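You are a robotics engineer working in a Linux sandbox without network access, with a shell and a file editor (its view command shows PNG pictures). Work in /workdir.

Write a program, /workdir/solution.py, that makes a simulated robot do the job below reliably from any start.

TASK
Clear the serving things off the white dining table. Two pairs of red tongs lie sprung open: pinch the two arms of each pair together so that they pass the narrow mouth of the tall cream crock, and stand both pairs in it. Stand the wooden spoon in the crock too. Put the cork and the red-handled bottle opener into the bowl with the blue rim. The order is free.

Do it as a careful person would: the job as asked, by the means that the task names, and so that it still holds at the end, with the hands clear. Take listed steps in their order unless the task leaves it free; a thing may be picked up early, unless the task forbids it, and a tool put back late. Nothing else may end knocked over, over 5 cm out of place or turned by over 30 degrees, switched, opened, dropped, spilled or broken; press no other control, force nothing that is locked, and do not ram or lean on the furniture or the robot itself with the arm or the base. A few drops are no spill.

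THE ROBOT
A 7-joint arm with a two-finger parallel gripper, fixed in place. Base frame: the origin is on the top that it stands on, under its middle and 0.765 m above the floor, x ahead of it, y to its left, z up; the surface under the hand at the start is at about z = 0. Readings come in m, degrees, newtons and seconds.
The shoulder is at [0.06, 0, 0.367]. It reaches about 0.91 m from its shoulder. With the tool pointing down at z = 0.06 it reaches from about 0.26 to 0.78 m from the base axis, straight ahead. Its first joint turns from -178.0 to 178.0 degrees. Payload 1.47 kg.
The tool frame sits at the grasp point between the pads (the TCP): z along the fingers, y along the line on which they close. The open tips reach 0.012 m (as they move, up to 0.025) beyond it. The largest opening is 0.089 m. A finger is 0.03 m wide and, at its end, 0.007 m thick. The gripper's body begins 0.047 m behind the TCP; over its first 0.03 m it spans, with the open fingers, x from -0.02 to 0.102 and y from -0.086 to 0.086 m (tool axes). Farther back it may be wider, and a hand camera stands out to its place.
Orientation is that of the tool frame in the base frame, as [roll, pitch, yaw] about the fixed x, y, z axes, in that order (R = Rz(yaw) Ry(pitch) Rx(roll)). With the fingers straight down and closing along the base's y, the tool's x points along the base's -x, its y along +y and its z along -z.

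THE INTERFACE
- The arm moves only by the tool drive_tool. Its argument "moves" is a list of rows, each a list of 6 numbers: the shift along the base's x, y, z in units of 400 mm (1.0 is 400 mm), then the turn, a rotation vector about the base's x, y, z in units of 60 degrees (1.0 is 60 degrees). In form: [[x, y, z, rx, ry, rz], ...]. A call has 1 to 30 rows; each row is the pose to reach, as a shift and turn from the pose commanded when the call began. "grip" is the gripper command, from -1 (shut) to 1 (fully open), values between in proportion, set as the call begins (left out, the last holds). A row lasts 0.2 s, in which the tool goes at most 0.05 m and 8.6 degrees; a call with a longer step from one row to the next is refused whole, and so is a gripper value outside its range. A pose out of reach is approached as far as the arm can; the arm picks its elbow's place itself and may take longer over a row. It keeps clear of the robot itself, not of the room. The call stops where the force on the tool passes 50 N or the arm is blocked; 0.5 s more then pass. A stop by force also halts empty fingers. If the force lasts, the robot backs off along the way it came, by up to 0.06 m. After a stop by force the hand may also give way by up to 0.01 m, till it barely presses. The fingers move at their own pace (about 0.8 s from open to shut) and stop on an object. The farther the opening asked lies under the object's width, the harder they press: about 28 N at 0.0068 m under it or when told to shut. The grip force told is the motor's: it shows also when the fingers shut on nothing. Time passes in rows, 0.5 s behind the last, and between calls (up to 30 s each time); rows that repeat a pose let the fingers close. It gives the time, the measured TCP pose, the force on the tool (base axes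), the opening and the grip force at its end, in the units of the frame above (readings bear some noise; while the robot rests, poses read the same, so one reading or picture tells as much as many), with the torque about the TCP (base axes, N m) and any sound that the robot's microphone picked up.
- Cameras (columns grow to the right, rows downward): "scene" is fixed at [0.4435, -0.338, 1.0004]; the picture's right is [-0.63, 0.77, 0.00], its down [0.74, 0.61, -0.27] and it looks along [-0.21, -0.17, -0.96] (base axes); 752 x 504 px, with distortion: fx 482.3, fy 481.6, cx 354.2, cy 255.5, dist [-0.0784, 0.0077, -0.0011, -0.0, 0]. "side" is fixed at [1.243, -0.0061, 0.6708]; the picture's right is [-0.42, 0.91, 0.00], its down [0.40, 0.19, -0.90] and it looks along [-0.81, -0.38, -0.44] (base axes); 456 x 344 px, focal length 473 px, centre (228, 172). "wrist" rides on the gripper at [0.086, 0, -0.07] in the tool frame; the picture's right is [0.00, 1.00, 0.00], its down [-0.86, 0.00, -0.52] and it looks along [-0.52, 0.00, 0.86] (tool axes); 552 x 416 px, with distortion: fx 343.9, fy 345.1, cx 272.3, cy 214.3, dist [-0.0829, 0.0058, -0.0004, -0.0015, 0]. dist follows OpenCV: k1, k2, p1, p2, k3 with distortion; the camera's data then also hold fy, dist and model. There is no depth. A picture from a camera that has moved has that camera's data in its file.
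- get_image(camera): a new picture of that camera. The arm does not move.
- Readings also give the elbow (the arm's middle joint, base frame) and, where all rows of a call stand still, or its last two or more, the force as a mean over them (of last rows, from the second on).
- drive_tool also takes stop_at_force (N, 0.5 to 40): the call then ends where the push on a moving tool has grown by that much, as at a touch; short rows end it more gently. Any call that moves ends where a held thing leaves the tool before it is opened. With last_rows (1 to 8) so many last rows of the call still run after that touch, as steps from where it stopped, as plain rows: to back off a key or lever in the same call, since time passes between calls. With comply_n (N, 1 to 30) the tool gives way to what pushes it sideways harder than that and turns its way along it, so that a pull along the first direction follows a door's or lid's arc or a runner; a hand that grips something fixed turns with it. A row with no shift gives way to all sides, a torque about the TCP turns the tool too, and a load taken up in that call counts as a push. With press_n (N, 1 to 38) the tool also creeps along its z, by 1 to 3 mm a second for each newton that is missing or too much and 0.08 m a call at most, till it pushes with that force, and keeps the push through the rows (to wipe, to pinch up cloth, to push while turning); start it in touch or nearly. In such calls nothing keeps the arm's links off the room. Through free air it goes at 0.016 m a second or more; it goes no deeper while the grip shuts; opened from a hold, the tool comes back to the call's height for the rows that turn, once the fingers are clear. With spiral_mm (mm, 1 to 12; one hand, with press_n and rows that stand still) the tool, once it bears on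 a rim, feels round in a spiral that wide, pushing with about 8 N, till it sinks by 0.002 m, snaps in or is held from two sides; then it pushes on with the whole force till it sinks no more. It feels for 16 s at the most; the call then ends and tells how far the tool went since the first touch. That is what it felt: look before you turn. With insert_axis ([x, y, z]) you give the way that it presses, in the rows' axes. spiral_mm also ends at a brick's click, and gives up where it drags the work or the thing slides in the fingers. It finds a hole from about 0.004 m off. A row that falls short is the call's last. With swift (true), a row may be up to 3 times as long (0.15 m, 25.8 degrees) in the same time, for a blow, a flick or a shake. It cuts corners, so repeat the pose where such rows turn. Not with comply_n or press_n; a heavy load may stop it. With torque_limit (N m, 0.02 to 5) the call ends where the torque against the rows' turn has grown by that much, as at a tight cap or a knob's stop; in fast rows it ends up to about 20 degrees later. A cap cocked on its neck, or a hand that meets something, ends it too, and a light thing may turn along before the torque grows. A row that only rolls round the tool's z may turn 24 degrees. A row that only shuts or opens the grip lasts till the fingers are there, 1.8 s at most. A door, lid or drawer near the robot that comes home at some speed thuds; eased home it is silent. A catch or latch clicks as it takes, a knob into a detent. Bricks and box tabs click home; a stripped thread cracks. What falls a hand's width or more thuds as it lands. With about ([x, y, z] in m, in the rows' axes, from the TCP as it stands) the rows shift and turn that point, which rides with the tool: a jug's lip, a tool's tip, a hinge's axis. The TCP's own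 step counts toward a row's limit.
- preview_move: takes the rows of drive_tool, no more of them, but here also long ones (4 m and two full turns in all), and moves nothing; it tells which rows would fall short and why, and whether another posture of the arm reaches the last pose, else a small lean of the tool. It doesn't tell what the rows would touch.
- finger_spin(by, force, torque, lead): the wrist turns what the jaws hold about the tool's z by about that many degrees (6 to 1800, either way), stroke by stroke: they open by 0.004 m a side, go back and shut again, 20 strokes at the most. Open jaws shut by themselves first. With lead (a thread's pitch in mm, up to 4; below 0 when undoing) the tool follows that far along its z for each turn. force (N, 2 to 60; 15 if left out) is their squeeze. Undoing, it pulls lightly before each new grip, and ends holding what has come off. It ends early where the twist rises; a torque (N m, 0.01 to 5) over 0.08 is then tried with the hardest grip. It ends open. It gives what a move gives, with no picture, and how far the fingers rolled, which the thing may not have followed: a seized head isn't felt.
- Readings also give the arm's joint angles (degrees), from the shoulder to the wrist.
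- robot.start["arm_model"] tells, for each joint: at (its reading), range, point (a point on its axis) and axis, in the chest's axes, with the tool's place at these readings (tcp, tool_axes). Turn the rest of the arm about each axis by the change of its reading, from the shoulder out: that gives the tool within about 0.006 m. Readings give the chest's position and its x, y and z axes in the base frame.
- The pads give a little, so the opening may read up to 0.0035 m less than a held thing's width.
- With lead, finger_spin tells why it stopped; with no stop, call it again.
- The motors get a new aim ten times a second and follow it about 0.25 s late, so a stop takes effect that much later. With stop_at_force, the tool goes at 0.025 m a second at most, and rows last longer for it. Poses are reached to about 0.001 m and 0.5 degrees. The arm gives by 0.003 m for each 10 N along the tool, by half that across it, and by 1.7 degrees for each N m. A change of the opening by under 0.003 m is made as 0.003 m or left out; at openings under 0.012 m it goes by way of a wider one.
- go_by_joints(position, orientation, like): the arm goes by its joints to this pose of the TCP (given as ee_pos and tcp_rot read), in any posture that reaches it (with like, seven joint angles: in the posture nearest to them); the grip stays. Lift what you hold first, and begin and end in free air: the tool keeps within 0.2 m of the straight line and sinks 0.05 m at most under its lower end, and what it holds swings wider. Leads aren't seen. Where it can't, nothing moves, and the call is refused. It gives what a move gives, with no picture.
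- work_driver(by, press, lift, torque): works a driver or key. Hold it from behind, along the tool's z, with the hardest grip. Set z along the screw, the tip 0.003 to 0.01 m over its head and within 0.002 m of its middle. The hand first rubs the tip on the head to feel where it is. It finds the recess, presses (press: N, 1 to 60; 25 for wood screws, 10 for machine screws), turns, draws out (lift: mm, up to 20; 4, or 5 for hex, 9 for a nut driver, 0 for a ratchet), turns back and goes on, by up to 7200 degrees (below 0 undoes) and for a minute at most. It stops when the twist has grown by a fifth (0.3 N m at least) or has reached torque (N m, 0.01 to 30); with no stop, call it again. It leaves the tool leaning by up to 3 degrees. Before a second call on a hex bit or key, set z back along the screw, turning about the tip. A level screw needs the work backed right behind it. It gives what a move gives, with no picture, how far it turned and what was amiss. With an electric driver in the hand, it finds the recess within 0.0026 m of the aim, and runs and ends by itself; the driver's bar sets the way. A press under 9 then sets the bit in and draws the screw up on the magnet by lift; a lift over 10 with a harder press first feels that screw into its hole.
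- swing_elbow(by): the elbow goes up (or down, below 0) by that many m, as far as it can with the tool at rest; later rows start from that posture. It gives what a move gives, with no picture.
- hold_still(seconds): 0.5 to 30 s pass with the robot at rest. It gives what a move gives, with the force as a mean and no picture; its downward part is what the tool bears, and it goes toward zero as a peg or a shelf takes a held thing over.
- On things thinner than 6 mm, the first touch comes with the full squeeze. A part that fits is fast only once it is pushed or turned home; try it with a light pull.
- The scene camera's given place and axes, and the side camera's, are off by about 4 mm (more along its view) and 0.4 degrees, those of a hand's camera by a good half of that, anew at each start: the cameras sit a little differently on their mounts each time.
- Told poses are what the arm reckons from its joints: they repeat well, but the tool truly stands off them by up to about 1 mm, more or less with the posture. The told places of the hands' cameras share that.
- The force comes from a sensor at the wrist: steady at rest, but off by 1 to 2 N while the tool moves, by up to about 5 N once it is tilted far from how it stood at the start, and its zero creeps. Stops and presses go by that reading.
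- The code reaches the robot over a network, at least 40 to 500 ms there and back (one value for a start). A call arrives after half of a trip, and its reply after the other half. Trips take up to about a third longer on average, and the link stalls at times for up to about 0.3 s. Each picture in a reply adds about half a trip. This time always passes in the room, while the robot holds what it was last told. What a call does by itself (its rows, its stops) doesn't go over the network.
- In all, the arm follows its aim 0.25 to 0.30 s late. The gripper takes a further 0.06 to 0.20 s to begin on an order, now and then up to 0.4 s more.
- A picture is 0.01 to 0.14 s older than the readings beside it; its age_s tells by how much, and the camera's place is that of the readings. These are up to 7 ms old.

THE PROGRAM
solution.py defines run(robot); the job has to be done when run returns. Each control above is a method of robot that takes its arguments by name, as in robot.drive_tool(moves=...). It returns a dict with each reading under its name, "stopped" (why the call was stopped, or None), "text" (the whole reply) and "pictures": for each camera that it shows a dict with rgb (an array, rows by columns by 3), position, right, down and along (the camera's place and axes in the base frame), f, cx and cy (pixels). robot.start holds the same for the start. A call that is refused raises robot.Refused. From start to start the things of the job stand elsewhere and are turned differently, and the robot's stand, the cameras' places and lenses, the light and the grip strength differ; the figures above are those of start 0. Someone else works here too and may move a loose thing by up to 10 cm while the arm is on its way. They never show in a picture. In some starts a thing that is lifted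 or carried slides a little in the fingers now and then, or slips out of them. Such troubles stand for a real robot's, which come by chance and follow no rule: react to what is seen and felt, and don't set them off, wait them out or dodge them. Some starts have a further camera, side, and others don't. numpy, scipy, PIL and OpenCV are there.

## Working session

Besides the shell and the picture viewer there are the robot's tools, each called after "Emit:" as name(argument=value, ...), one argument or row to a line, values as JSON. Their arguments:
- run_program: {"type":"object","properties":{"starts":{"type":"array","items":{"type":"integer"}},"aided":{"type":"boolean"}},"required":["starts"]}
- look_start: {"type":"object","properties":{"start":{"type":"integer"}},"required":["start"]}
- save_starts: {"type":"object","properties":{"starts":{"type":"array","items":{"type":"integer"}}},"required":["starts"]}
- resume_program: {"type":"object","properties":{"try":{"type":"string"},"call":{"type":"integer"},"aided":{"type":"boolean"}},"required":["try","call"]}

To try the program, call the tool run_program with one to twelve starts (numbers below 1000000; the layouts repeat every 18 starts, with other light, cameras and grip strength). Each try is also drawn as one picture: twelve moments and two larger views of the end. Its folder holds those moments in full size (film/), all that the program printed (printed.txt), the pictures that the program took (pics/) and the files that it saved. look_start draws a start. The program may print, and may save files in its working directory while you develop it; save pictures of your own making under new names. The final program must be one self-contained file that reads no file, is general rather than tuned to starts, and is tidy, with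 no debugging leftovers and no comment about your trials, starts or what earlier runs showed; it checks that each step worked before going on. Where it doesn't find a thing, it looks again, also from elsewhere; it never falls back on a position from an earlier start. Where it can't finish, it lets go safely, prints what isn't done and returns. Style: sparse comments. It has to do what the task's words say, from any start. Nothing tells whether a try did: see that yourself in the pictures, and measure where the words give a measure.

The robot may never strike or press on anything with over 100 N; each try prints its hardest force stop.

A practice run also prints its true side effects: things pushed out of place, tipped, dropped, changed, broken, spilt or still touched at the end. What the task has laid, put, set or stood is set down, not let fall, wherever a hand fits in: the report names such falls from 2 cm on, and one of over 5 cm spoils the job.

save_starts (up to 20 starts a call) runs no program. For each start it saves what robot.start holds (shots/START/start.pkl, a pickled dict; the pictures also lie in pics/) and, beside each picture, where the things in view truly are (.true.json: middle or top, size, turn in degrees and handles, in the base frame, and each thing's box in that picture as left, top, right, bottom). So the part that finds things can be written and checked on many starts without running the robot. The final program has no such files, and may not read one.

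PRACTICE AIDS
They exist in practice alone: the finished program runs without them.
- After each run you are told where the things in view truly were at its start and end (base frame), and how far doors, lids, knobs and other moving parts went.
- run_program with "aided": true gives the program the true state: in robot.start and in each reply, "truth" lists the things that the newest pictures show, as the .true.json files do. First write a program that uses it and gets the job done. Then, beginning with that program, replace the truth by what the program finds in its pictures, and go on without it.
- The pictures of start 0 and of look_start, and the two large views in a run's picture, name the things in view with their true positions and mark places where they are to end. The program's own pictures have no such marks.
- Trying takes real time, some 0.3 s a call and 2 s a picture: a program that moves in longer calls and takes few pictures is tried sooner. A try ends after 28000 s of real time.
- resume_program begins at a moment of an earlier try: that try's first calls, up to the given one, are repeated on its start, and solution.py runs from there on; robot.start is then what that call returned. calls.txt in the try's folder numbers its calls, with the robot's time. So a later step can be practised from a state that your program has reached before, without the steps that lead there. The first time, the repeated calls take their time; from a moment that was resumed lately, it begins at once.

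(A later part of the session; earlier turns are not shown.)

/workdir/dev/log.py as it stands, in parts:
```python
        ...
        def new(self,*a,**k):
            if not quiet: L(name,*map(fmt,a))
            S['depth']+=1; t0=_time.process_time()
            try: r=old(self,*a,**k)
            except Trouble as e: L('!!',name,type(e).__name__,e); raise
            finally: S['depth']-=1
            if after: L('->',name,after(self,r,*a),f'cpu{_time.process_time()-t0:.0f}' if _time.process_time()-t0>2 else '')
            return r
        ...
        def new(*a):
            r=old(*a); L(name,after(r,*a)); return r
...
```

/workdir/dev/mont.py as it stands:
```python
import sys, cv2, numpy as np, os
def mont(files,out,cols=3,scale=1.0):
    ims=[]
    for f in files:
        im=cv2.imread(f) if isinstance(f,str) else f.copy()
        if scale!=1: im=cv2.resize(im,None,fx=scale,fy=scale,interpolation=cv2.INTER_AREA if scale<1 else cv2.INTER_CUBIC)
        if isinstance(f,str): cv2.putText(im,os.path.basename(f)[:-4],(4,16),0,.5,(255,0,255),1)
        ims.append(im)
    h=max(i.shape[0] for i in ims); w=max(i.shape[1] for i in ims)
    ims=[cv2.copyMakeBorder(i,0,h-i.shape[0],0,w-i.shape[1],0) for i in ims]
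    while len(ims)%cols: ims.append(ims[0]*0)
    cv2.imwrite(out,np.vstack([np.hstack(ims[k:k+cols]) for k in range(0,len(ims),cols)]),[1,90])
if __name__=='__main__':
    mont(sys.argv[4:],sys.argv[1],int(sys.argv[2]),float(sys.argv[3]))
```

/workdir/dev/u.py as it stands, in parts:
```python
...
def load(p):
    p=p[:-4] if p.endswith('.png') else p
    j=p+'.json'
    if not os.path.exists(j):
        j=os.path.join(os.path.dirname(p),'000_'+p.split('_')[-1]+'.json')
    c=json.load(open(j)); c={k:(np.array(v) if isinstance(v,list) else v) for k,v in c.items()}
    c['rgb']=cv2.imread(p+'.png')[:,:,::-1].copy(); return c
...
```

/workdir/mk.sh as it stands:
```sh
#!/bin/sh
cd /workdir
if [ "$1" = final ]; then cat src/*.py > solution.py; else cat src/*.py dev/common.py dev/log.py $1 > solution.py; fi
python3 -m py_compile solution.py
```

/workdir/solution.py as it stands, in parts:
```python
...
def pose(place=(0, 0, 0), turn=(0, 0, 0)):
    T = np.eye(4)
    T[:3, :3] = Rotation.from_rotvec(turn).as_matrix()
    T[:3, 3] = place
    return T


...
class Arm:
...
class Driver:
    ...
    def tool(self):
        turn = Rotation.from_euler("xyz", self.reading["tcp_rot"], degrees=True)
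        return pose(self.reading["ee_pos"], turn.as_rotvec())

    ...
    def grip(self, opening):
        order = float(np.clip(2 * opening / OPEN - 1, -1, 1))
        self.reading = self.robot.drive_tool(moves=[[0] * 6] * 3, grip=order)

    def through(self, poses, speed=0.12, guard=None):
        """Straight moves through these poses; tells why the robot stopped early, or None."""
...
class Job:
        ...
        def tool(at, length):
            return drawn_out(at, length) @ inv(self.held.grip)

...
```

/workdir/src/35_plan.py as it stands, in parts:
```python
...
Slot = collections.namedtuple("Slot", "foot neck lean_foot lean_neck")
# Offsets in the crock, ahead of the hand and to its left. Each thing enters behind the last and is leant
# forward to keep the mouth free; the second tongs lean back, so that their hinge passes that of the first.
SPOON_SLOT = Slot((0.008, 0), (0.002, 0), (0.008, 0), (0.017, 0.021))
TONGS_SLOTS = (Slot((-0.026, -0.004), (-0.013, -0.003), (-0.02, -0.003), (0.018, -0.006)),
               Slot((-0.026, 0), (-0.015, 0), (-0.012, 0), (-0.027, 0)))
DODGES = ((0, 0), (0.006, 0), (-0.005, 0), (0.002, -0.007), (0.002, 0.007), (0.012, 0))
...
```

Emit:
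run_program(
  starts=[8,1,5,7,10,12,17],
  aided=true,
)

```text
start 8: the program ran to its end; ended at 369 s after 154 calls; force stops 0; side effects: none; picture: runs/014_start8/film.png
truly, at the start (base frame, m): wine cork middle [0.494, -0.482, 0.022], turned 85.0 degrees; breakfast bowl middle [0.219, -0.813, 0.033], turned 135.0 degrees; bottle opener middle [0.064, -0.601, 0.012], turned 135.0 degrees; wooden spoon middle [0.219, -0.615, 0.008], turned -135.0 degrees; crock top [0.414, -0.59, 0.005], turned -129.0 degrees; tongs middle [0.446, -0.381, 0.013], turned -135.0 degrees; tongs middle [0.285, -0.399, 0.015], turned -153.0 degrees; tied bouquet middle [0.028, -0.368, 0.214], turned 135.0 degrees; glass vase middle [0.028, -0.368, 0.118], turned 135.0 degrees; utensil crock middle [0.414, -0.59, 0.101], turned -129.0 degrees
truly, at the end (base frame, m): wine cork middle [0.217, -0.788, 0.029], turned 44.0 degrees; breakfast bowl middle [0.219, -0.81, 0.033], turned 137.0 degrees; bottle opener middle [0.237, -0.805, 0.055], turned -162.0 degrees; wooden spoon middle [0.436, -0.603, 0.153], turned -170.0 degrees; tongs middle [0.398, -0.574, 0.142], turned -69.0 degrees; tongs middle [0.4, -0.594, 0.141], turned 121.0 degrees; tied bouquet middle [0.028, -0.368, 0.214], turned 135.0 degrees; glass vase middle [0.028, -0.368, 0.118], turned 135.0 degrees
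truly, parts that move: remote channel button slides from 0 (shut) to 2 (open) mm: -0 at the start, -0 to -0 on the way, -0 at the end; remote power button slides from 0 (shut) to 2 (open) mm: -0 at the start, -0 to -0 on the way, -0 at the end
All done.

start 1: the program ran to its end; ended at 311 s after 155 calls; force stops 0; side effects: none; picture: runs/014_start1/film.png
truly, at the start (base frame, m): wine cork middle [0.394, -0.429, 0.022], turned 47.0 degrees; breakfast bowl middle [0.184, -0.778, 0.033], turned 135.0 degrees; bottle opener middle [0.028, -0.566, 0.012], turned 135.0 degrees; wooden spoon middle [0.184, -0.58, 0.008], turned -135.0 degrees; crock top [0.456, -0.622, 0.005], turned -77.0 degrees; tongs middle [0.41, -0.346, 0.013], turned -135.0 degrees; tongs middle [0.283, -0.304, 0.015], turned -135.0 degrees; tied bouquet middle [-0.007, -0.332, 0.214], turned 135.0 degrees; glass vase middle [-0.007, -0.332, 0.118], turned 135.0 degrees
truly, at the end (base frame, m): wine cork middle [0.16, -0.761, 0.029], turned 2.0 degrees; breakfast bowl middle [0.18, -0.774, 0.033], turned 137.0 degrees; bottle opener middle [0.174, -0.796, 0.05], turned -104.0 degrees; wooden spoon middle [0.473, -0.643, 0.154], turned 109.0 degrees; tongs middle [0.443, -0.606, 0.152], turned -72.0 degrees; tongs middle [0.439, -0.623, 0.14], turned 104.0 degrees
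truly, parts that move: remote channel button slides from 0 (shut) to 2 (open) mm: -0 at the start, -0 to -0 on the way, -0 at the end; remote power button slides from 0 (shut) to 2 (open) mm: -0 at the start, -0 to -0 on the way, -0 at the end
All done.

start 5: the program ran to its end; ended at 324 s after 167 calls; force stops 0; side effects: none; picture: runs/014_start5/film.png
truly, at the start (base frame, m): wine cork middle [0.32, -0.464, 0.022], turned -2.0 degrees; breakfast bowl middle [0.148, -0.742, 0.033], turned 135.0 degrees; bottle opener middle [-0.007, -0.53, 0.012], turned 135.0 degrees; wooden spoon middle [0.148, -0.544, 0.008], turned -135.0 degrees; crock top [0.396, -0.537, 0.005], turned -139.0 degrees; tongs middle [0.375, -0.311, 0.013], turned -135.0 degrees; tongs middle [0.247, -0.268, 0.015], turned -135.0 degrees; tied bouquet middle [-0.042, -0.297, 0.214], turned 135.0 degrees; glass vase middle [-0.042, -0.297, 0.118], turned 135.0 degrees; utensil crock middle [0.396, -0.537, 0.101], turned -139.0 degrees
truly, at the end (base frame, m): wine cork middle [0.162, -0.724, 0.032], turned -62.0 degrees; breakfast bowl middle [0.15, -0.745, 0.033], turned 139.0 degrees; bottle opener middle [0.172, -0.752, 0.053], turned 168.0 degrees; wooden spoon middle [0.403, -0.564, 0.153], turned -179.0 degrees; tongs middle [0.377, -0.525, 0.141], turned -35.0 degrees; tongs middle [0.38, -0.55, 0.14], turned 107.0 degrees
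truly, parts that move: remote channel button slides from 0 (shut) to 2 (open) mm: -0 at the start, -0 to -0 on the way, -0 at the end; remote power button slides from 0 (shut) to 2 (open) mm: -0 at the start, -0 to -0 on the way, -0 at the end
All done.

start 7: the program ran to its end; ended at 422 s after 186 calls; force stops 0; side effects: none; picture: runs/014_start7/film.png
truly, at the start (base frame, m): wine cork middle [0.434, -0.444, 0.022], turned 13.0 degrees; breakfast bowl middle [0.184, -0.778, 0.033], turned 135.0 degrees; bottle opener middle [0.028, -0.566, 0.012], turned 135.0 degrees; wooden spoon middle [0.184, -0.58, 0.008], turned -135.0 degrees; crock top [0.475, -0.574, 0.005], turned -59.0 degrees; tongs middle [0.41, -0.346, 0.013], turned -135.0 degrees; tongs middle [0.283, -0.304, 0.015], turned -135.0 degrees; tied bouquet middle [-0.007, -0.332, 0.214], turned 135.0 degrees; glass vase middle [-0.007, -0.332, 0.118], turned 135.0 degrees; utensil crock middle [0.475, -0.574, 0.101], turned -59.0 degrees
truly, at the end (base frame, m): wine cork middle [0.161, -0.769, 0.029], turned 12.0 degrees; breakfast bowl middle [0.182, -0.776, 0.033], turned 136.0 degrees; bottle opener middle [0.171, -0.798, 0.05], turned -120.0 degrees; wooden spoon middle [0.494, -0.588, 0.152], turned 168.0 degrees; tongs middle [0.457, -0.558, 0.155], turned -37.0 degrees; tongs middle [0.458, -0.577, 0.14], turned 109.0 degrees; tied bouquet middle [-0.007, -0.332, 0.214], turned 135.0 degrees; glass vase middle [-0.007, -0.332, 0.118], turned 135.0 degrees
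truly, parts that move: remote channel button slides from 0 (shut) to 2 (open) mm: -0 at the start, -0 to -0 on the way, -0 at the end; remote power button slides from 0 (shut) to 2 (open) mm: -0 at the start, -0 to -0 on the way, -0 at the end
cork: it is not where it was seen
All done.

start 10: the program ran to its end; ended at 307 s after 152 calls; force stops 0; side effects: none; picture: runs/014_start10/film.png
truly, at the start (base frame, m): wine cork middle [0.421, -0.413, 0.022], turned -103.0 degrees; breakfast bowl middle [0.148, -0.742, 0.033], turned 135.0 degrees; bottle opener middle [-0.007, -0.53, 0.012], turned 135.0 degrees; wooden spoon middle [0.148, -0.544, 0.008], turned -135.0 degrees; crock top [0.404, -0.598, 0.005], turned -46.0 degrees; tongs middle [0.375, -0.311, 0.013], turned -135.0 degrees; tongs middle [0.247, -0.268, 0.015], turned -135.0 degrees; tied bouquet middle [-0.042, -0.297, 0.214], turned 135.0 degrees; glass vase middle [-0.042, -0.297, 0.118], turned 135.0 degrees
truly, at the end (base frame, m): wine cork middle [0.137, -0.723, 0.032], turned -112.0 degrees; breakfast bowl middle [0.148, -0.742, 0.033], turned 135.0 degrees; bottle opener middle [0.132, -0.76, 0.05], turned -138.0 degrees; wooden spoon middle [0.429, -0.608, 0.154], turned -160.0 degrees; tongs middle [0.387, -0.581, 0.141], turned -52.0 degrees; tongs middle [0.389, -0.602, 0.14], turned 103.0 degrees; tied bouquet middle [-0.042, -0.297, 0.214], turned 135.0 degrees; glass vase middle [-0.042, -0.297, 0.118], turned 135.0 degrees
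truly, parts that move: remote power button slides from 0 (shut) to 2 (open) mm: -0 at the start, -0 to -0 on the way, -0 at the end; remote channel button slides from 0 (shut) to 2 (open) mm: -0 at the start, -0 to -0 on the way, -0 at the end
All done.

start 12: the program ran to its end; ended at 321 s after 154 calls; force stops 0; side effects: none; picture: runs/014_start12/film.png
truly, at the start (base frame, m): wine cork middle [0.409, -0.564, 0.022], turned -79.0 degrees; breakfast bowl middle [0.184, -0.778, 0.033], turned 135.0 degrees; bottle opener middle [0.028, -0.566, 0.012], turned 135.0 degrees; wooden spoon middle [0.184, -0.58, 0.008], turned -135.0 degrees; crock top [0.354, -0.636, 0.005], turned 135.0 degrees; tongs middle [0.41, -0.346, 0.013], turned -135.0 degrees; tongs middle [0.283, -0.304, 0.015], turned -135.0 degrees; tied bouquet middle [-0.007, -0.332, 0.214], turned 135.0 degrees; glass vase middle [-0.007, -0.332, 0.118], turned 135.0 degrees; utensil crock middle [0.354, -0.636, 0.101], turned 135.0 degrees
truly, at the end (base frame, m): wine cork middle [0.162, -0.766, 0.029], turned -151.0 degrees; breakfast bowl middle [0.182, -0.777, 0.033], turned 135.0 degrees; bottle opener middle [0.174, -0.803, 0.051], turned -106.0 degrees; wooden spoon middle [0.37, -0.657, 0.153], turned 161.0 degrees; tongs middle [0.339, -0.619, 0.141], turned -71.0 degrees; tongs middle [0.339, -0.645, 0.14], turned 100.0 degrees; tied bouquet middle [-0.007, -0.332, 0.214], turned 135.0 degrees; glass vase middle [-0.007, -0.332, 0.118], turned 135.0 degrees
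truly, parts that move: remote channel button slides from 0 (shut) to 2 (open) mm: -0 at the start, -0 to -0 on the way, -0 at the end; remote power button slides from 0 (shut) to 2 (open) mm: -0 at the start, -0 to -0 on the way, -0 at the end
All done.

start 17: the program ran to its end; ended at 306 s after 153 calls; force stops 0; side effects: none; picture: runs/014_start17/film.png
truly, at the start (base frame, m): wine cork middle [0.405, -0.538, 0.022], turned 145.0 degrees; breakfast bowl middle [0.184, -0.778, 0.033], turned 135.0 degrees; bottle opener middle [0.028, -0.566, 0.012], turned 135.0 degrees; wooden spoon middle [0.184, -0.58, 0.008], turned -135.0 degrees; crock top [0.515, -0.655, 0.005], turned -87.0 degrees; tongs middle [0.41, -0.346, 0.013], turned -135.0 degrees; tongs middle [0.283, -0.304, 0.015], turned -135.0 degrees; tied bouquet middle [-0.007, -0.332, 0.214], turned 135.0 degrees; glass vase middle [-0.007, -0.332, 0.118], turned 135.0 degrees
truly, at the end (base frame, m): wine cork middle [0.172, -0.744, 0.026], turned 106.0 degrees; breakfast bowl middle [0.18, -0.774, 0.033], turned 137.0 degrees; bottle opener middle [0.169, -0.795, 0.05], turned -118.0 degrees; wooden spoon middle [0.533, -0.673, 0.153], turned 142.0 degrees; tongs middle [0.5, -0.659, 0.14], turned 115.0 degrees; tongs middle [0.497, -0.642, 0.141], turned -33.0 degrees
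truly, parts that move: remote power button slides from 0 (shut) to 2 (open) mm: -0 at the start, -0 to -0 on the way, -0 at the end; remote channel button slides from 0 (shut) to 2 (open) mm: -0 at the start, -0 to -0 on the way, -0 at the end
All done.
```

```bash
cd /workdir && for s in 1 7 5 17; do echo == $s; grep -n -A14 ' insert ' runs/014_start$s/log.txt | grep -v 'pic ' | tail -32 | sed 's/  */ /g' | cut -c1-170; done
```

```text
== 1
139- 226.3 c116 in_hand q0.89
140- 226.3 c116 -> find_grip st[0.0164 0.0007 0.0167] ax[-0.793 -0.018 0.609] 
141- 239.3 c120 drive_tool stopped in row 15: the force on the tool p [ 0.456 -0.6336 0.2498] w 0.0153 F [0.3, -1.1, 0.1]
143- 242.8 c121 find_rim crock [-0.0031 -0.0031] 0.59 vis0.38
144: 242.8 c121 -> insert True tip [ 0.4516 -0.6059 0.0063] 
145- 242.8 c122 drive_tool grip p [ 0.4558 -0.6334 0.2502] w 0.0332 F [-1.3, 0.1, 0.9]
146- 253.0 c127 -> go [-40. -35. 0. 125. 0. 90. 56.] off[ 0. -0. -0. 0. -0. -0. 0.] 
148- 253.0 c128 -> spot_vessel crock True [ 0.461 -0.6189] 
149- 253.0 c128 -> spot_vessel bowl True e[0. 0.] 
150- 253.0 c128 -> spot_in_bowl bottle opener True 
151- 253.0 c128 -> spot_in_bowl cork True 
152- 253.0 c128 -> survey lost [] stood ['wooden spoon', 'tongs'] laid ['bottle opener', 'cork'] clutter 206 | ton e(-4,-1,0d) cpu3
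153- 253.0 c128 clear_away tongs 0
154- 253.0 c128 take tongs@[ 0.407 -0.3259 0.015 ] yaw-135.0 el0.0 True . .
155- 261.1 c129 -> go [-22. 32. -1. 114. -32. 49. -44.] off[-2. 0. 3. -0. -2. 1. 1.] 
156- 261.1 c130 drive_tool grip p [ 0.4727 -0.2611 0.0998] w 0.0524 F [0.1, -0.3, 0.0]
158- 262.7 c131 -> refind tongs@[ 0.4084 -0.3274 0.015 ] yaw-135.0 el0.0 e(-2,-3,-0d) 
--
172: 276.7 c139 insert -1.2571 .
174- 283.5 c142 in_hand q0.84
175- 283.5 c142 -> find_grip st[0.0183 0.0019 0.0225] ax[-0.909 -0.016 0.417] 
176- 295.7 c146 drive_tool stopped in row 11: the force on the tool p [ 0.446 -0.5711 0.2524] w 0.0153 F [1.2, -2.0, -1.6]
178- 298.6 c147 find_rim crock [-0.0048 0.0016] 0.51 vis0.65
179: 298.6 c147 -> insert True tip [ 0.4609 -0.6111 0.0124] 
180- 298.6 c148 drive_tool grip p [ 0.446 -0.5709 0.2532] w 0.0332 F [0.2, -0.9, -0.1]
181- 310.9 c154 -> go [ 20. -35. 0. 125. 0. 90. 81.] off[ 1. -0. -1. 0. -1. -0. 1.] 
183- 310.9 c155 -> spot_vessel crock True [ 0.4623 -0.6176] 
184- 310.9 c155 -> spot_vessel bowl True e[ 1. -0.] 
185- 310.9 c155 -> spot_in_bowl bottle opener True 
186- 310.9 c155 -> spot_in_bowl cork True 
187- 310.9 c155 -> survey lost [] stood ['wooden spoon', 'tongs', 'tongs'] laid ['bottle opener', 'cork'] clutter 206 
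188- 310.9 c155 END cpu 55.076694242
== 7
179- 325.2 c145 in_hand q0.88
180- 325.2 c145 -> find_grip st[0.0219 0.001 0.0168] ax[-0.89 -0.01 0.456] 
181- 339.5 c149 drive_tool stopped in row 14: the force on the tool p [ 0.4724 -0.5896 0.2458] w 0.0154 F [0.1, 0.5, 1.4]
183- 343.2 c150 find_rim crock [-0.0058 -0.0007] 0.22 vis0.16
184: 343.2 c150 -> insert True tip [ 0.4666 -0.5618 0.0078] 
185- 343.2 c151 drive_tool grip p [ 0.472 -0.5895 0.2457] w 0.0333 F [-1.2, 1.0, 1.4]
186- 354.5 c155 -> go [-70. -35. 0. 125. 0. 90. 105.] off[-0. -0. 0. 0. 0. 0. -0.] 
188- 354.5 c156 -> spot_vessel crock True e[-0. -2.] 
189- 354.5 c156 -> spot_vessel bowl True e[ 0. -2.] 
190- 354.5 c156 -> spot_in_bowl bottle opener True 
191- 354.5 c156 -> spot_in_bowl cork True 
192- 354.5 c156 -> survey lost [] stood ['wooden spoon', 'tongs'] laid ['bottle opener', 'cork'] clutter 163 | ton e(-6,-7,0d) cpu3
193- 354.5 c156 clear_away tongs 0
194- 354.5 c156 take tongs@[ 0.4043 -0.332 0.015 ] yaw-134.7 el0.0 True . .
195- 364.6 c159 -> go [-13. 32. -12. 115. -25. 46. -49.] off[-0. -0. 0. 0. -0. 0. -0.] 
196- 364.6 c160 drive_tool grip p [ 0.4699 -0.2663 0.1001] w 0.0525 F [0.6, -0.4, 0.5]
198- 366.4 c161 -> refind tongs@[ 0.4108 -0.325 0.015 ] yaw-135.1 el0.0 e(0,-0,-0d) 
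--
212: 383.9 c171 insert -1.2080 .
214- 391.4 c174 in_hand q0.80
215- 391.4 c174 -> find_grip st[0.018 0.0014 0.0238] ax[-0.902 -0.009 0.431] 
216- 405.1 c178 drive_tool stopped in row 10: the force on the tool p [ 0.456 -0.527 0.2597] w 0.0157 F [-0.2, 1.2, 2.2]
218- 407.9 c179 find_rim crock [0.0017 0.0019] 0.60 vis0.65
219: 407.9 c179 -> insert True tip [ 0.4718 -0.5675 0.0194] 
220- 407.9 c180 drive_tool grip p [ 0.4552 -0.5272 0.2597] w 0.0336 F [0.0, 0.9, 1.7]
221- 421.1 c185 -> go [-60. -35. 0. 125. 0. 90. 150.] off[ 0. 0. -0. -0. -0. 0. 0.] 
223- 421.1 c186 -> spot_vessel crock True [ 0.4755 -0.5759] 
224- 421.1 c186 -> spot_vessel bowl True e[ 1. -2.] 
225- 421.1 c186 -> spot_in_bowl bottle opener True 
226- 421.1 c186 -> spot_in_bowl cork True 
227- 421.1 c186 -> survey lost [] stood ['wooden spoon', 'tongs', 'tongs'] laid ['bottle opener', 'cork'] clutter 138 cpu2
228- 421.1 c186 END cpu 67.545352254
== 5
140- 240.6 c125 in_hand q0.88
141- 240.6 c125 -> find_grip st[ 0.0255 -0. 0.016 ] ax[-0.894 -0.013 0.449] 
142- 253.3 c129 drive_tool stopped in row 12: the force on the tool p [ 0.3952 -0.5498 0.2461] w 0.0154 F [-2.2, -3.0, -2.9]
144- 256.4 c130 find_rim crock [-0.0008 -0.0003] 0.32 vis0.21
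145: 256.4 c130 -> insert True tip [ 0.3909 -0.5218 0.0117] 
146- 256.4 c131 drive_tool grip p [ 0.3947 -0.5501 0.246 ] w 0.0333 F [-3.1, -2.5, -3.0]
147- 266.6 c136 -> go [-40. -35. 0. 125. 0. 90. -47.] off[ 0. -0. -0. 0. 0. -0. 0.] 
149- 266.6 c137 -> spot_vessel crock True e[ 1. -2.] 
150- 266.6 c137 -> spot_vessel bowl True e[ 0. -2.] 
151- 266.6 c137 -> spot_in_bowl bottle opener True 
152- 266.6 c137 -> spot_in_bowl cork True 
153- 266.6 c137 -> survey lost [] stood ['wooden spoon', 'tongs'] laid ['bottle opener', 'cork'] clutter 123 | ton e(-6,-7,0d) cpu3
154- 266.6 c137 clear_away tongs 0
155- 266.6 c137 take tongs@[ 0.3696 -0.2961 0.015 ] yaw-134.9 el0.0 True . .
156- 273.6 c140 -> go [ -9. 26. -14. 125. -27. 43. -45.] off[-0. -0. 0. -0. 0. 0. 0.] 
157- 273.6 c141 drive_tool grip p [ 0.4346 -0.2308 0.1001] w 0.0512 F [0.7, -0.6, -1.0]
159- 275.2 c142 -> refind tongs@[ 0.3764 -0.2899 0.015 ] yaw-135.2 el0.0 e(1,-0,-0d) 
--
173: 290.7 c153 insert -1.2740 .
175- 297.6 c156 in_hand q0.79
176- 297.6 c156 -> find_grip st[0.021 0.0003 0.0205] ax[-0.91 -0.01 0.414] 
177- 309.9 c160 drive_tool stopped in row 12: the force on the tool p [ 0.3812 -0.4891 0.2485] w 0.0157 F [-2.7, -3.0, -3.6]
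179- 312.9 c161 find_rim crock [0. 0.0003] 0.44 vis0.76
180: 312.9 c161 -> insert True tip [ 0.3921 -0.5271 0.0109] 
181- 312.9 c162 drive_tool grip p [ 0.3813 -0.489 0.2484] w 0.0336 F [-2.7, -3.1, -3.5]
182- 323.9 c166 -> go [ 30. -35. 0. 125. 0. 90. 126.] off[-0. 0. 0. 0. 0. 0. -0.] 
184- 323.9 c167 -> spot_vessel crock True [ 0.3967 -0.5387] 
185- 323.9 c167 -> spot_vessel bowl True e[ 1. -1.] 
186- 323.9 c167 -> spot_in_bowl bottle opener True 
187- 323.9 c167 -> spot_in_bowl cork True 
188- 323.9 c167 -> survey lost [] stood ['wooden spoon', 'tongs', 'tongs'] laid ['bottle opener', 'cork'] clutter 124 
189- 323.9 c167 END cpu 60.57546487
== 17
138- 220.4 c113 in_hand q0.87
139- 220.4 c113 -> find_grip st[0.0159 0.0008 0.0239] ax[-0.885 -0.009 0.465] 
140- 233.7 c117 drive_tool stopped in row 15: the force on the tool p [ 0.5105 -0.6632 0.2526] w 0.0155 F [1.1, -0.5, -0.9]
142- 237.2 c118 find_rim crock [0.0012 0.0002] 0.48 vis0.28
143: 237.2 c118 -> insert True tip [ 0.5069 -0.6404 0.0074] 
144- 237.2 c119 drive_tool grip p [ 0.5106 -0.6631 0.2525] w 0.0335 F [0.9, -0.2, -1.3]
145- 248.0 c124 -> go [-30. -35. 0. 125. 0. 90. 10.] off[ 1. -0. -1. 0. -0. -0. 0.] 
147- 248.0 c125 -> spot_vessel crock True e[ 3. -1.] 
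148- 248.0 c125 -> spot_vessel bowl True e[ 3. -2.] 
149- 248.0 c125 -> spot_in_bowl bottle opener True 
150- 248.0 c125 -> spot_in_bowl cork True 
151- 248.0 c125 -> survey lost [] stood ['wooden spoon', 'tongs'] laid ['bottle opener', 'cork'] clutter 75 | ton e(-5,-8,0d) cpu3
152- 248.0 c125 clear_away tongs 0
153- 248.0 c125 take tongs@[ 0.2789 -0.2901 0.015 ] yaw-134.6 el0.0 True . .
154- 254.9 c126 -> go [-18. 15. -10. 143. -39. 37. -38.] off[-3. 0. 3. -0. -1. 1. 1.] 
155- 254.9 c127 drive_tool grip p [ 0.3442 -0.224 0.0997] w 0.0515 F [-0.5, 0.3, -0.2]
157- 256.5 c128 -> refind tongs@[ 0.2804 -0.2866 0.015 ] yaw-135.0 el0.0 e(-3,-4,0d) 
--
171: 270.4 c137 insert -1.2244 .
173- 277.2 c140 in_hand q0.82
174- 277.2 c140 -> find_grip st[0.0222 0.0011 0.0185] ax[-0.892 -0.012 0.452] 
175- 289.4 c144 drive_tool stopped in row 15: the force on the tool p [ 0.4982 -0.6126 0.2434] w 0.0152 F [1.2, -0.2, -0.5]
177- 292.9 c145 find_rim crock [ 0.0024 -0.0005] 0.67 vis0.72
178: 292.9 c145 -> insert True tip [ 0.511 -0.6463 0.0066] 
179- 292.9 c146 drive_tool grip p [ 0.4982 -0.6126 0.2435] w 0.0333 F [1.1, -0.2, -1.3]
180- 305.9 c152 -> go [ 10. -35. 0. 125. 0. 90. 81.] off[-1. -0. 1. 0. 1. -0. -1.] 
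182- 305.9 c153 -> spot_vessel crock True [ 0.517 -0.657] 
183- 305.9 c153 -> spot_vessel bowl True e[ 3. -2.] 
184- 305.9 c153 -> spot_in_bowl bottle opener True 
185- 305.9 c153 -> spot_in_bowl cork True 
186- 305.9 c153 -> survey lost [] stood ['wooden spoon', 'tongs', 'tongs'] laid ['bottle opener', 'cork'] clutter 76 
187- 305.9 c153 END cpu 54.370099853
```

View /workdir/runs/014_start7/film.png

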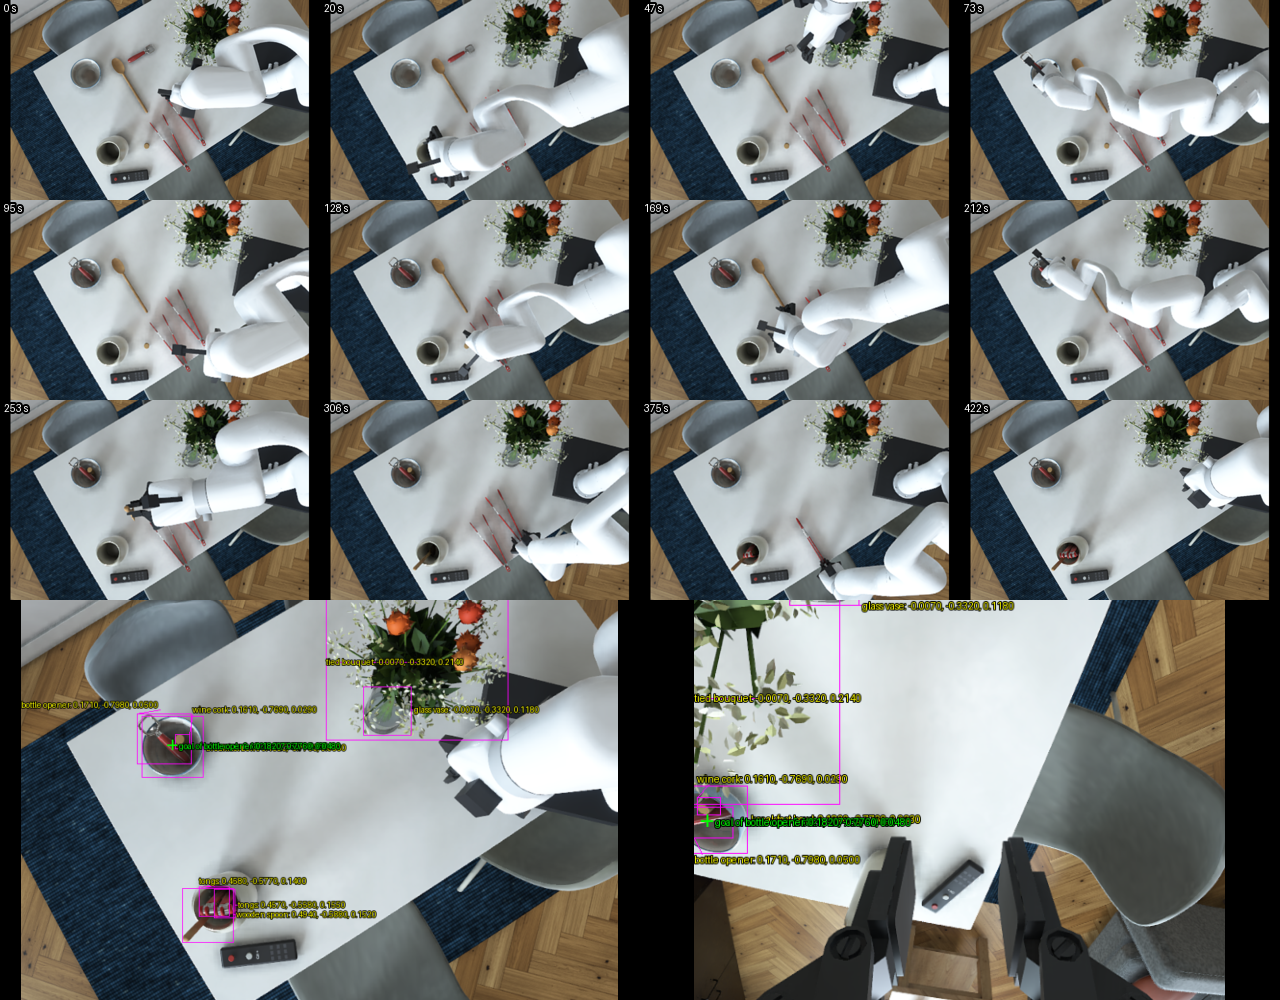

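```bash
cd /workdir && cat dev/p.py; for s in 1 7 5; do grep -E ' pic [0-9]+ ' runs/014_start$s/log.txt | tail -7 | tr '\n' ';' | sed 's/  */ /g'; echo; done; cat dev/common.py; python3 - <<'E'
import json
for s in (1,7,5,17):
    for t in json.load(open(f'/workdir/runs/014_start{s}/end.json')):
        if t['name'] in('tongs','wooden spoon'): print(s,{k:v for k,v in t.items() if k!='box'})
E
```

```text
"""python3 dev/p.py run cols scale picnumbers... -> v/p.jpg"""
import sys,glob
sys.path.insert(0,'/workdir/dev')
from mont import mont
run=glob.glob(f'/workdir/runs/{sys.argv[1]}')[0]
fs=[f for f in sorted(glob.glob(run+'/pics/*.png'),key=lambda f:int(f.split('/')[-1].split('_')[0])) if '/000_' not in f]
mont([fs[int(n)-1 if int(n)>0 else int(n)] for n in sys.argv[4:]],'/workdir/v/p.jpg',int(sys.argv[2]),float(sys.argv[3]))
 262.7 c131 pic 32 wrist; 266.9 c134 pic 33 wrist; 271.0 c137 pic 34 wrist; 276.7 c139 pic 35 wrist; 283.5 c142 pic 36 wrist; 298.6 c147 pic 37 wrist; 310.9 c155 pic 38 scene;
 366.4 c161 pic 40 wrist; 371.9 c164 pic 41 wrist; 377.1 c167 pic 42 wrist; 383.9 c171 pic 43 wrist; 391.4 c174 pic 44 wrist; 407.9 c179 pic 45 wrist; 421.1 c186 pic 46 scene;
 275.2 c142 pic 32 wrist; 279.6 c145 pic 33 wrist; 283.7 c148 pic 34 wrist; 290.7 c153 pic 35 wrist; 297.6 c156 pic 36 wrist; 312.9 c161 pic 37 wrist; 323.9 c167 pic 38 scene;


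def from_truth(t):
    c=np.array(t.get('centre',t.get('top'))); a=rad(t['yaw']); n=t['name']; P=lambda z: pose((c[0],c[1],z),a*Z)
    if n=='tongs': return Thing(TONGS,P(c[2])@pose(turn=-rad(t['tilt'])*Y)@pose((-.1305,-.0148,0)))
    if n=='wooden spoon': return Thing(SPOON,P(.006)@pose((-.1495,0,0)))
    if n=='bottle opener': return Thing(OPENER,P(.011)@pose((-.07,0,0)))
    if n=='wine cork': return Thing(CORK,frame(c,Z,X))
1 {'name': 'wooden spoon', 'centre': [0.473, -0.643, 0.154], 'size': [0.299, 0.048, 0.016], 'yaw': 109.0, 'tilt': 85, 'foot_top_z': [0.004, 0.303], 'handles': [[0.475, -0.649, 0.213]]}
1 {'name': 'tongs', 'centre': [0.443, -0.606, 0.152], 'size': [0.269, 0.045, 0.03], 'yaw': -72.0, 'tilt': 93, 'foot_top_z': [0.017, 0.287], 'handles': [[0.456, -0.598, 0.184]]}
1 {'name': 'tongs', 'centre': [0.439, -0.623, 0.14], 'size': [0.269, 0.045, 0.03], 'yaw': 104.0, 'tilt': 89, 'foot_top_z': [0.005, 0.275], 'handles': [[0.453, -0.62, 0.172]]}
7 {'name': 'wooden spoon', 'centre': [0.494, -0.588, 0.152], 'size': [0.299, 0.048, 0.016], 'yaw': 168.0, 'tilt': 83, 'foot_top_z': [0.001, 0.303], 'handles': [[0.506, -0.592, 0.211]]}
7 {'name': 'tongs', 'centre': [0.457, -0.558, 0.155], 'size': [0.269, 0.045, 0.03], 'yaw': -37.0, 'tilt': 92, 'foot_top_z': [0.02, 0.291], 'handles': [[0.469, -0.551, 0.187]]}
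7 {'name': 'tongs', 'centre': [0.458, -0.577, 0.14], 'size': [0.269, 0.045, 0.03], 'yaw': 109.0, 'tilt': 88, 'foot_top_z': [0.005, 0.275], 'handles': [[0.472, -0.573, 0.172]]}
5 {'name': 'wooden spoon', 'centre': [0.403, -0.564, 0.153], 'size': [0.299, 0.048, 0.016], 'yaw': -179.0, 'tilt': 95, 'foot_top_z': [0.002, 0.305], 'handles': [[0.412, -0.565, 0.212]]}
5 {'name': 'tongs', 'centre': [0.377, -0.525, 0.141], 'size': [0.269, 0.045, 0.03], 'yaw': -35.0, 'tilt': 92, 'foot_top_z': [0.006, 0.276], 'handles': [[0.389, -0.517, 0.173]]}
5 {'name': 'tongs', 'centre': [0.38, -0.55, 0.14], 'size': [0.269, 0.045, 0.03], 'yaw': 107.0, 'tilt': 84, 'foot_top_z': [0.005, 0.276], 'handles': [[0.395, -0.549, 0.172]]}
17 {'name': 'wooden spoon', 'centre': [0.533, -0.673, 0.153], 'size': [0.299, 0.048, 0.016], 'yaw': 142.0, 'tilt': 83, 'foot_top_z': [0.003, 0.303], 'handles': [[0.54, -0.679, 0.212]]}
17 {'name': 'tongs', 'centre': [0.5, -0.659, 0.14], 'size': [0.269, 0.045, 0.03], 'yaw': 115.0, 'tilt': 86, 'foot_top_z': [0.005, 0.275], 'handles': [[0.514, -0.655, 0.172]]}
17 {'name': 'tongs', 'centre': [0.497, -0.642, 0.141], 'size': [0.269, 0.045, 0.03], 'yaw': -33.0, 'tilt': 94, 'foot_top_z': [0.005, 0.277], 'handles': [[0.508, -0.635, 0.173]]}
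```

```bash
cd /workdir && python3 dev/p.py 014_start7 2 1.0 44 45 && cp v/p.jpg v/a.jpg && python3 dev/p.py 014_start1 2 1.0 36 37 && cp v/p.jpg v/b.jpg && python3 dev/p.py 014_start5 2 1.0 36 37 && python3 -c "
from PIL import Image
ims=[Image.open('/workdir/v/'+n) for n in ('a.jpg','b.jpg','p.jpg')]
W=max(i.width for i in ims);H=sum(i.height for i in ims)
o=Image.new('RGB',(W,H));y=0
for i in ims:o.paste(i,(0,y));y+=i.height
o.save('/workdir/v/q.jpg',quality=90)"
```

```text
(no output)
```

View /workdir/v/q.jpg

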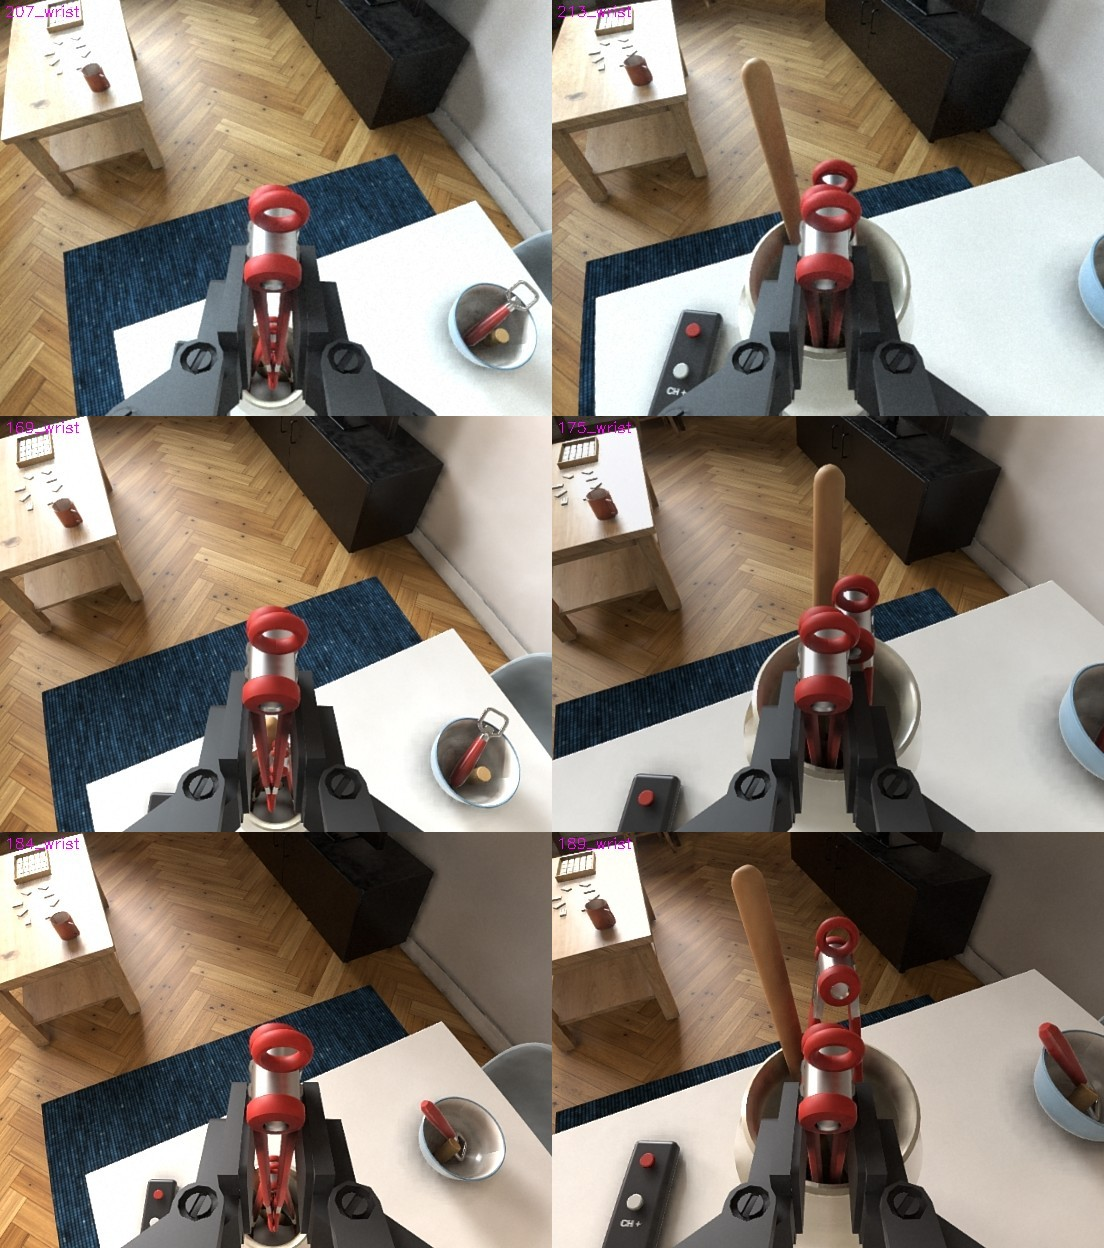

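```bash
cd /workdir && sed -n 148,153p runs/014_start7/calls.txt | cut -c1-200; sed -n 120,124p runs/014_start1/calls.txt | cut -c1-200; cat > /tmp/exp1.py <<'E'


def run(robot):
    arm=Arm(robot.start) if 'arm_model' in robot.start else None
    d=Driver(robot,arm)
    def show(tag):
        r=robot.get_image(camera='wrist')
        r2=robot.get_image(camera='scene')
        print(tag,d.opening,[(t['name'][:3],t['centre'],t['yaw'],t['tilt'],t.get('foot_top_z')) for t in r['truth']+r2['truth'] if t['name'] in('tongs','wooden spoon') and t['centre'][2]>.1][:2])
    show('held')
    d.grip(d.opening+0.018); show('open')
    d.through([d.tool@pose(-0.02*Z)],0.05); show('back2')
    d.through([d.tool@pose(-0.08*Z)],0.05); show('back10')
E
cat src/*.py /tmp/exp1.py > solution.py
```

```text
148 339.5 s drive_tool
149 343.2 s drive_tool
150 343.5 s get_image
151 345.6 s drive_tool
152 348.7 s drive_tool
153 351.0 s go_by_joints
120 242.9 s get_image
121 244.6 s drive_tool
122 247.4 s drive_tool
123 248.6 s go_by_joints
124 250.6 s go_by_joints
```

Emit:
resume_program(
  try="014_start7",
  call=150,
  aided=true,
)

```text
start 7: the program ran to its end; ended at 354 s after 11 calls; force stops 0; side effects: none; picture: runs/015_start7/film.png
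truly, at the start (base frame, m): wine cork middle [0.434, -0.444, 0.022], turned 13.0 degrees; breakfast bowl middle [0.184, -0.778, 0.033], turned 135.0 degrees; bottle opener middle [0.028, -0.566, 0.012], turned 135.0 degrees; wooden spoon middle [0.184, -0.58, 0.008], turned -135.0 degrees; crock top [0.475, -0.574, 0.005], turned -59.0 degrees; tongs middle [0.41, -0.346, 0.013], turned -135.0 degrees; tongs middle [0.283, -0.304, 0.015], turned -135.0 degrees; tied bouquet middle [-0.007, -0.332, 0.214], turned 135.0 degrees; glass vase middle [-0.007, -0.332, 0.118], turned 135.0 degrees; utensil crock middle [0.475, -0.574, 0.101], turned -59.0 degrees
truly, at the end (base frame, m): wine cork middle [0.161, -0.769, 0.029], turned 12.0 degrees; breakfast bowl middle [0.182, -0.776, 0.033], turned 136.0 degrees; bottle opener middle [0.171, -0.798, 0.05], turned -120.0 degrees; wooden spoon middle [0.494, -0.585, 0.152], turned 161.0 degrees; crock top [0.475, -0.574, 0.005], turned -59.0 degrees; tongs middle [0.41, -0.346, 0.013], turned -135.0 degrees; tongs middle [0.457, -0.568, 0.14], turned -69.0 degrees; utensil crock middle [0.475, -0.574, 0.101], turned -59.0 degrees; remote channel button middle [0.594, -0.507, 0.022], slid to -0.0 (shut 0.0, open 0.002); remote power button middle [0.607, -0.544, 0.022], slid to -0.0 (shut 0.0, open 0.002); television remote middle [0.587, -0.488, 0.009], turned -160.0 degrees
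truly, parts that move: remote channel button slides from 0 (shut) to 2 (open) mm: -0 at the start, -0 to -0 on the way, -0 at the end; remote power button slides from 0 (shut) to 2 (open) mm: -0 at the start, -0 to -0 on the way, -0 at the end
held 0.0154 [('woo', [0.497, -0.588, 0.153], 163.0, 84, [0.003, 0.304]), ('ton', [0.474, -0.583, 0.141], 78.0, 79, [0.004, 0.278])]
open 0.0333 [('woo', [0.494, -0.585, 0.152], 162.0, 82, [0.001, 0.302]), ('ton', [0.459, -0.58, 0.141], 100.0, 85, [0.005, 0.276])]
back2 0.0333 [('woo', [0.494, -0.585, 0.152], 162.0, 83, [0.001, 0.303]), ('ton', [0.456, -0.57, 0.14], 21.0, 90, [0.005, 0.275])]
back10 0.0333 [('woo', [0.494, -0.585, 0.152], 161.0, 82, [0.001, 0.303]), ('ton', [0.457, -0.568, 0.14], -69.0, 91, [0.005, 0.274])]
```

```bash
cd /workdir && sed -i 's/d.grip(d.opening+0.018)/d.grip(d.opening+0.034)/' /tmp/exp1.py && cat src/*.py /tmp/exp1.py > solution.py
```

```text
(no output)
```

Emit:
resume_program(
  try="014_start7",
  call=150,
  aided=true,
)

```text
start 7: the program ran to its end; ended at 354 s after 11 calls; force stops 0; side effects: none; picture: runs/016_start7/film.png
truly, at the start (base frame, m): wine cork middle [0.434, -0.444, 0.022], turned 13.0 degrees; breakfast bowl middle [0.184, -0.778, 0.033], turned 135.0 degrees; bottle opener middle [0.028, -0.566, 0.012], turned 135.0 degrees; wooden spoon middle [0.184, -0.58, 0.008], turned -135.0 degrees; crock top [0.475, -0.574, 0.005], turned -59.0 degrees; tongs middle [0.41, -0.346, 0.013], turned -135.0 degrees; tongs middle [0.283, -0.304, 0.015], turned -135.0 degrees; tied bouquet middle [-0.007, -0.332, 0.214], turned 135.0 degrees; glass vase middle [-0.007, -0.332, 0.118], turned 135.0 degrees; utensil crock middle [0.475, -0.574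, 0.101], turned -59.0 degrees
truly, at the end (base frame, m): wine cork middle [0.161, -0.769, 0.029], turned 12.0 degrees; breakfast bowl middle [0.182, -0.776, 0.033], turned 136.0 degrees; bottle opener middle [0.171, -0.798, 0.05], turned -120.0 degrees; wooden spoon middle [0.489, -0.577, 0.147], turned 154.0 degrees; crock top [0.475, -0.574, 0.005], turned -59.0 degrees; tongs middle [0.41, -0.346, 0.013], turned -135.0 degrees; tongs middle [0.457, -0.57, 0.14], turned 177.0 degrees; utensil crock middle [0.475, -0.574, 0.101], turned -59.0 degrees; remote channel button middle [0.594, -0.507, 0.022], slid to -0.0 (shut 0.0, open 0.002); remote power button middle [0.607, -0.544, 0.022], slid to -0.0 (shut 0.0, open 0.002); television remote middle [0.587, -0.488, 0.009], turned -160.0 degrees
truly, parts that move: remote power button slides from 0 (shut) to 2 (open) mm: -0 at the start, -0 to -0 on the way, -0 at the end; remote channel button slides from 0 (shut) to 2 (open) mm: -0 at the start, -0 to -0 on the way, -0 at the end
held 0.0154 [('woo', [0.497, -0.588, 0.153], 163.0, 84, [0.003, 0.304]), ('ton', [0.474, -0.583, 0.141], 78.0, 79, [0.004, 0.278])]
open 0.0493 [('woo', [0.489, -0.577, 0.147], 154.0, 86, [-0.002, 0.296]), ('ton', [0.459, -0.57, 0.14], 168.0, 89, [0.005, 0.275])]
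back2 0.0493 [('woo', [0.489, -0.577, 0.147], 154.0, 86, [-0.002, 0.296]), ('ton', [0.457, -0.57, 0.14], 177.0, 90, [0.005, 0.274])]
back10 0.0493 [('woo', [0.489, -0.577, 0.147], 154.0, 86, [-0.002, 0.296]), ('ton', [0.457, -0.57, 0.14], 177.0, 90, [0.005, 0.274])]
```

```bash
cd /workdir && python3 - <<'E'
import re
p='src/35_plan.py'; s=open(p).read()
s=s.replace("Slot((-0.026, 0), (-0.015, 0), (-0.012, 0), (-0.027, 0)))","Slot((-0.026, 0), (-0.015, 0), (-0.009, -0.004), (-0.024, 0.012)))")
s=s.replace("the second tongs lean back, so that their hinge passes that of the first.","the second tongs lean back and aside, so that the two hinges pass.")
open(p,'w').write(s)
E
./mk.sh
```

```text
(no output)
```

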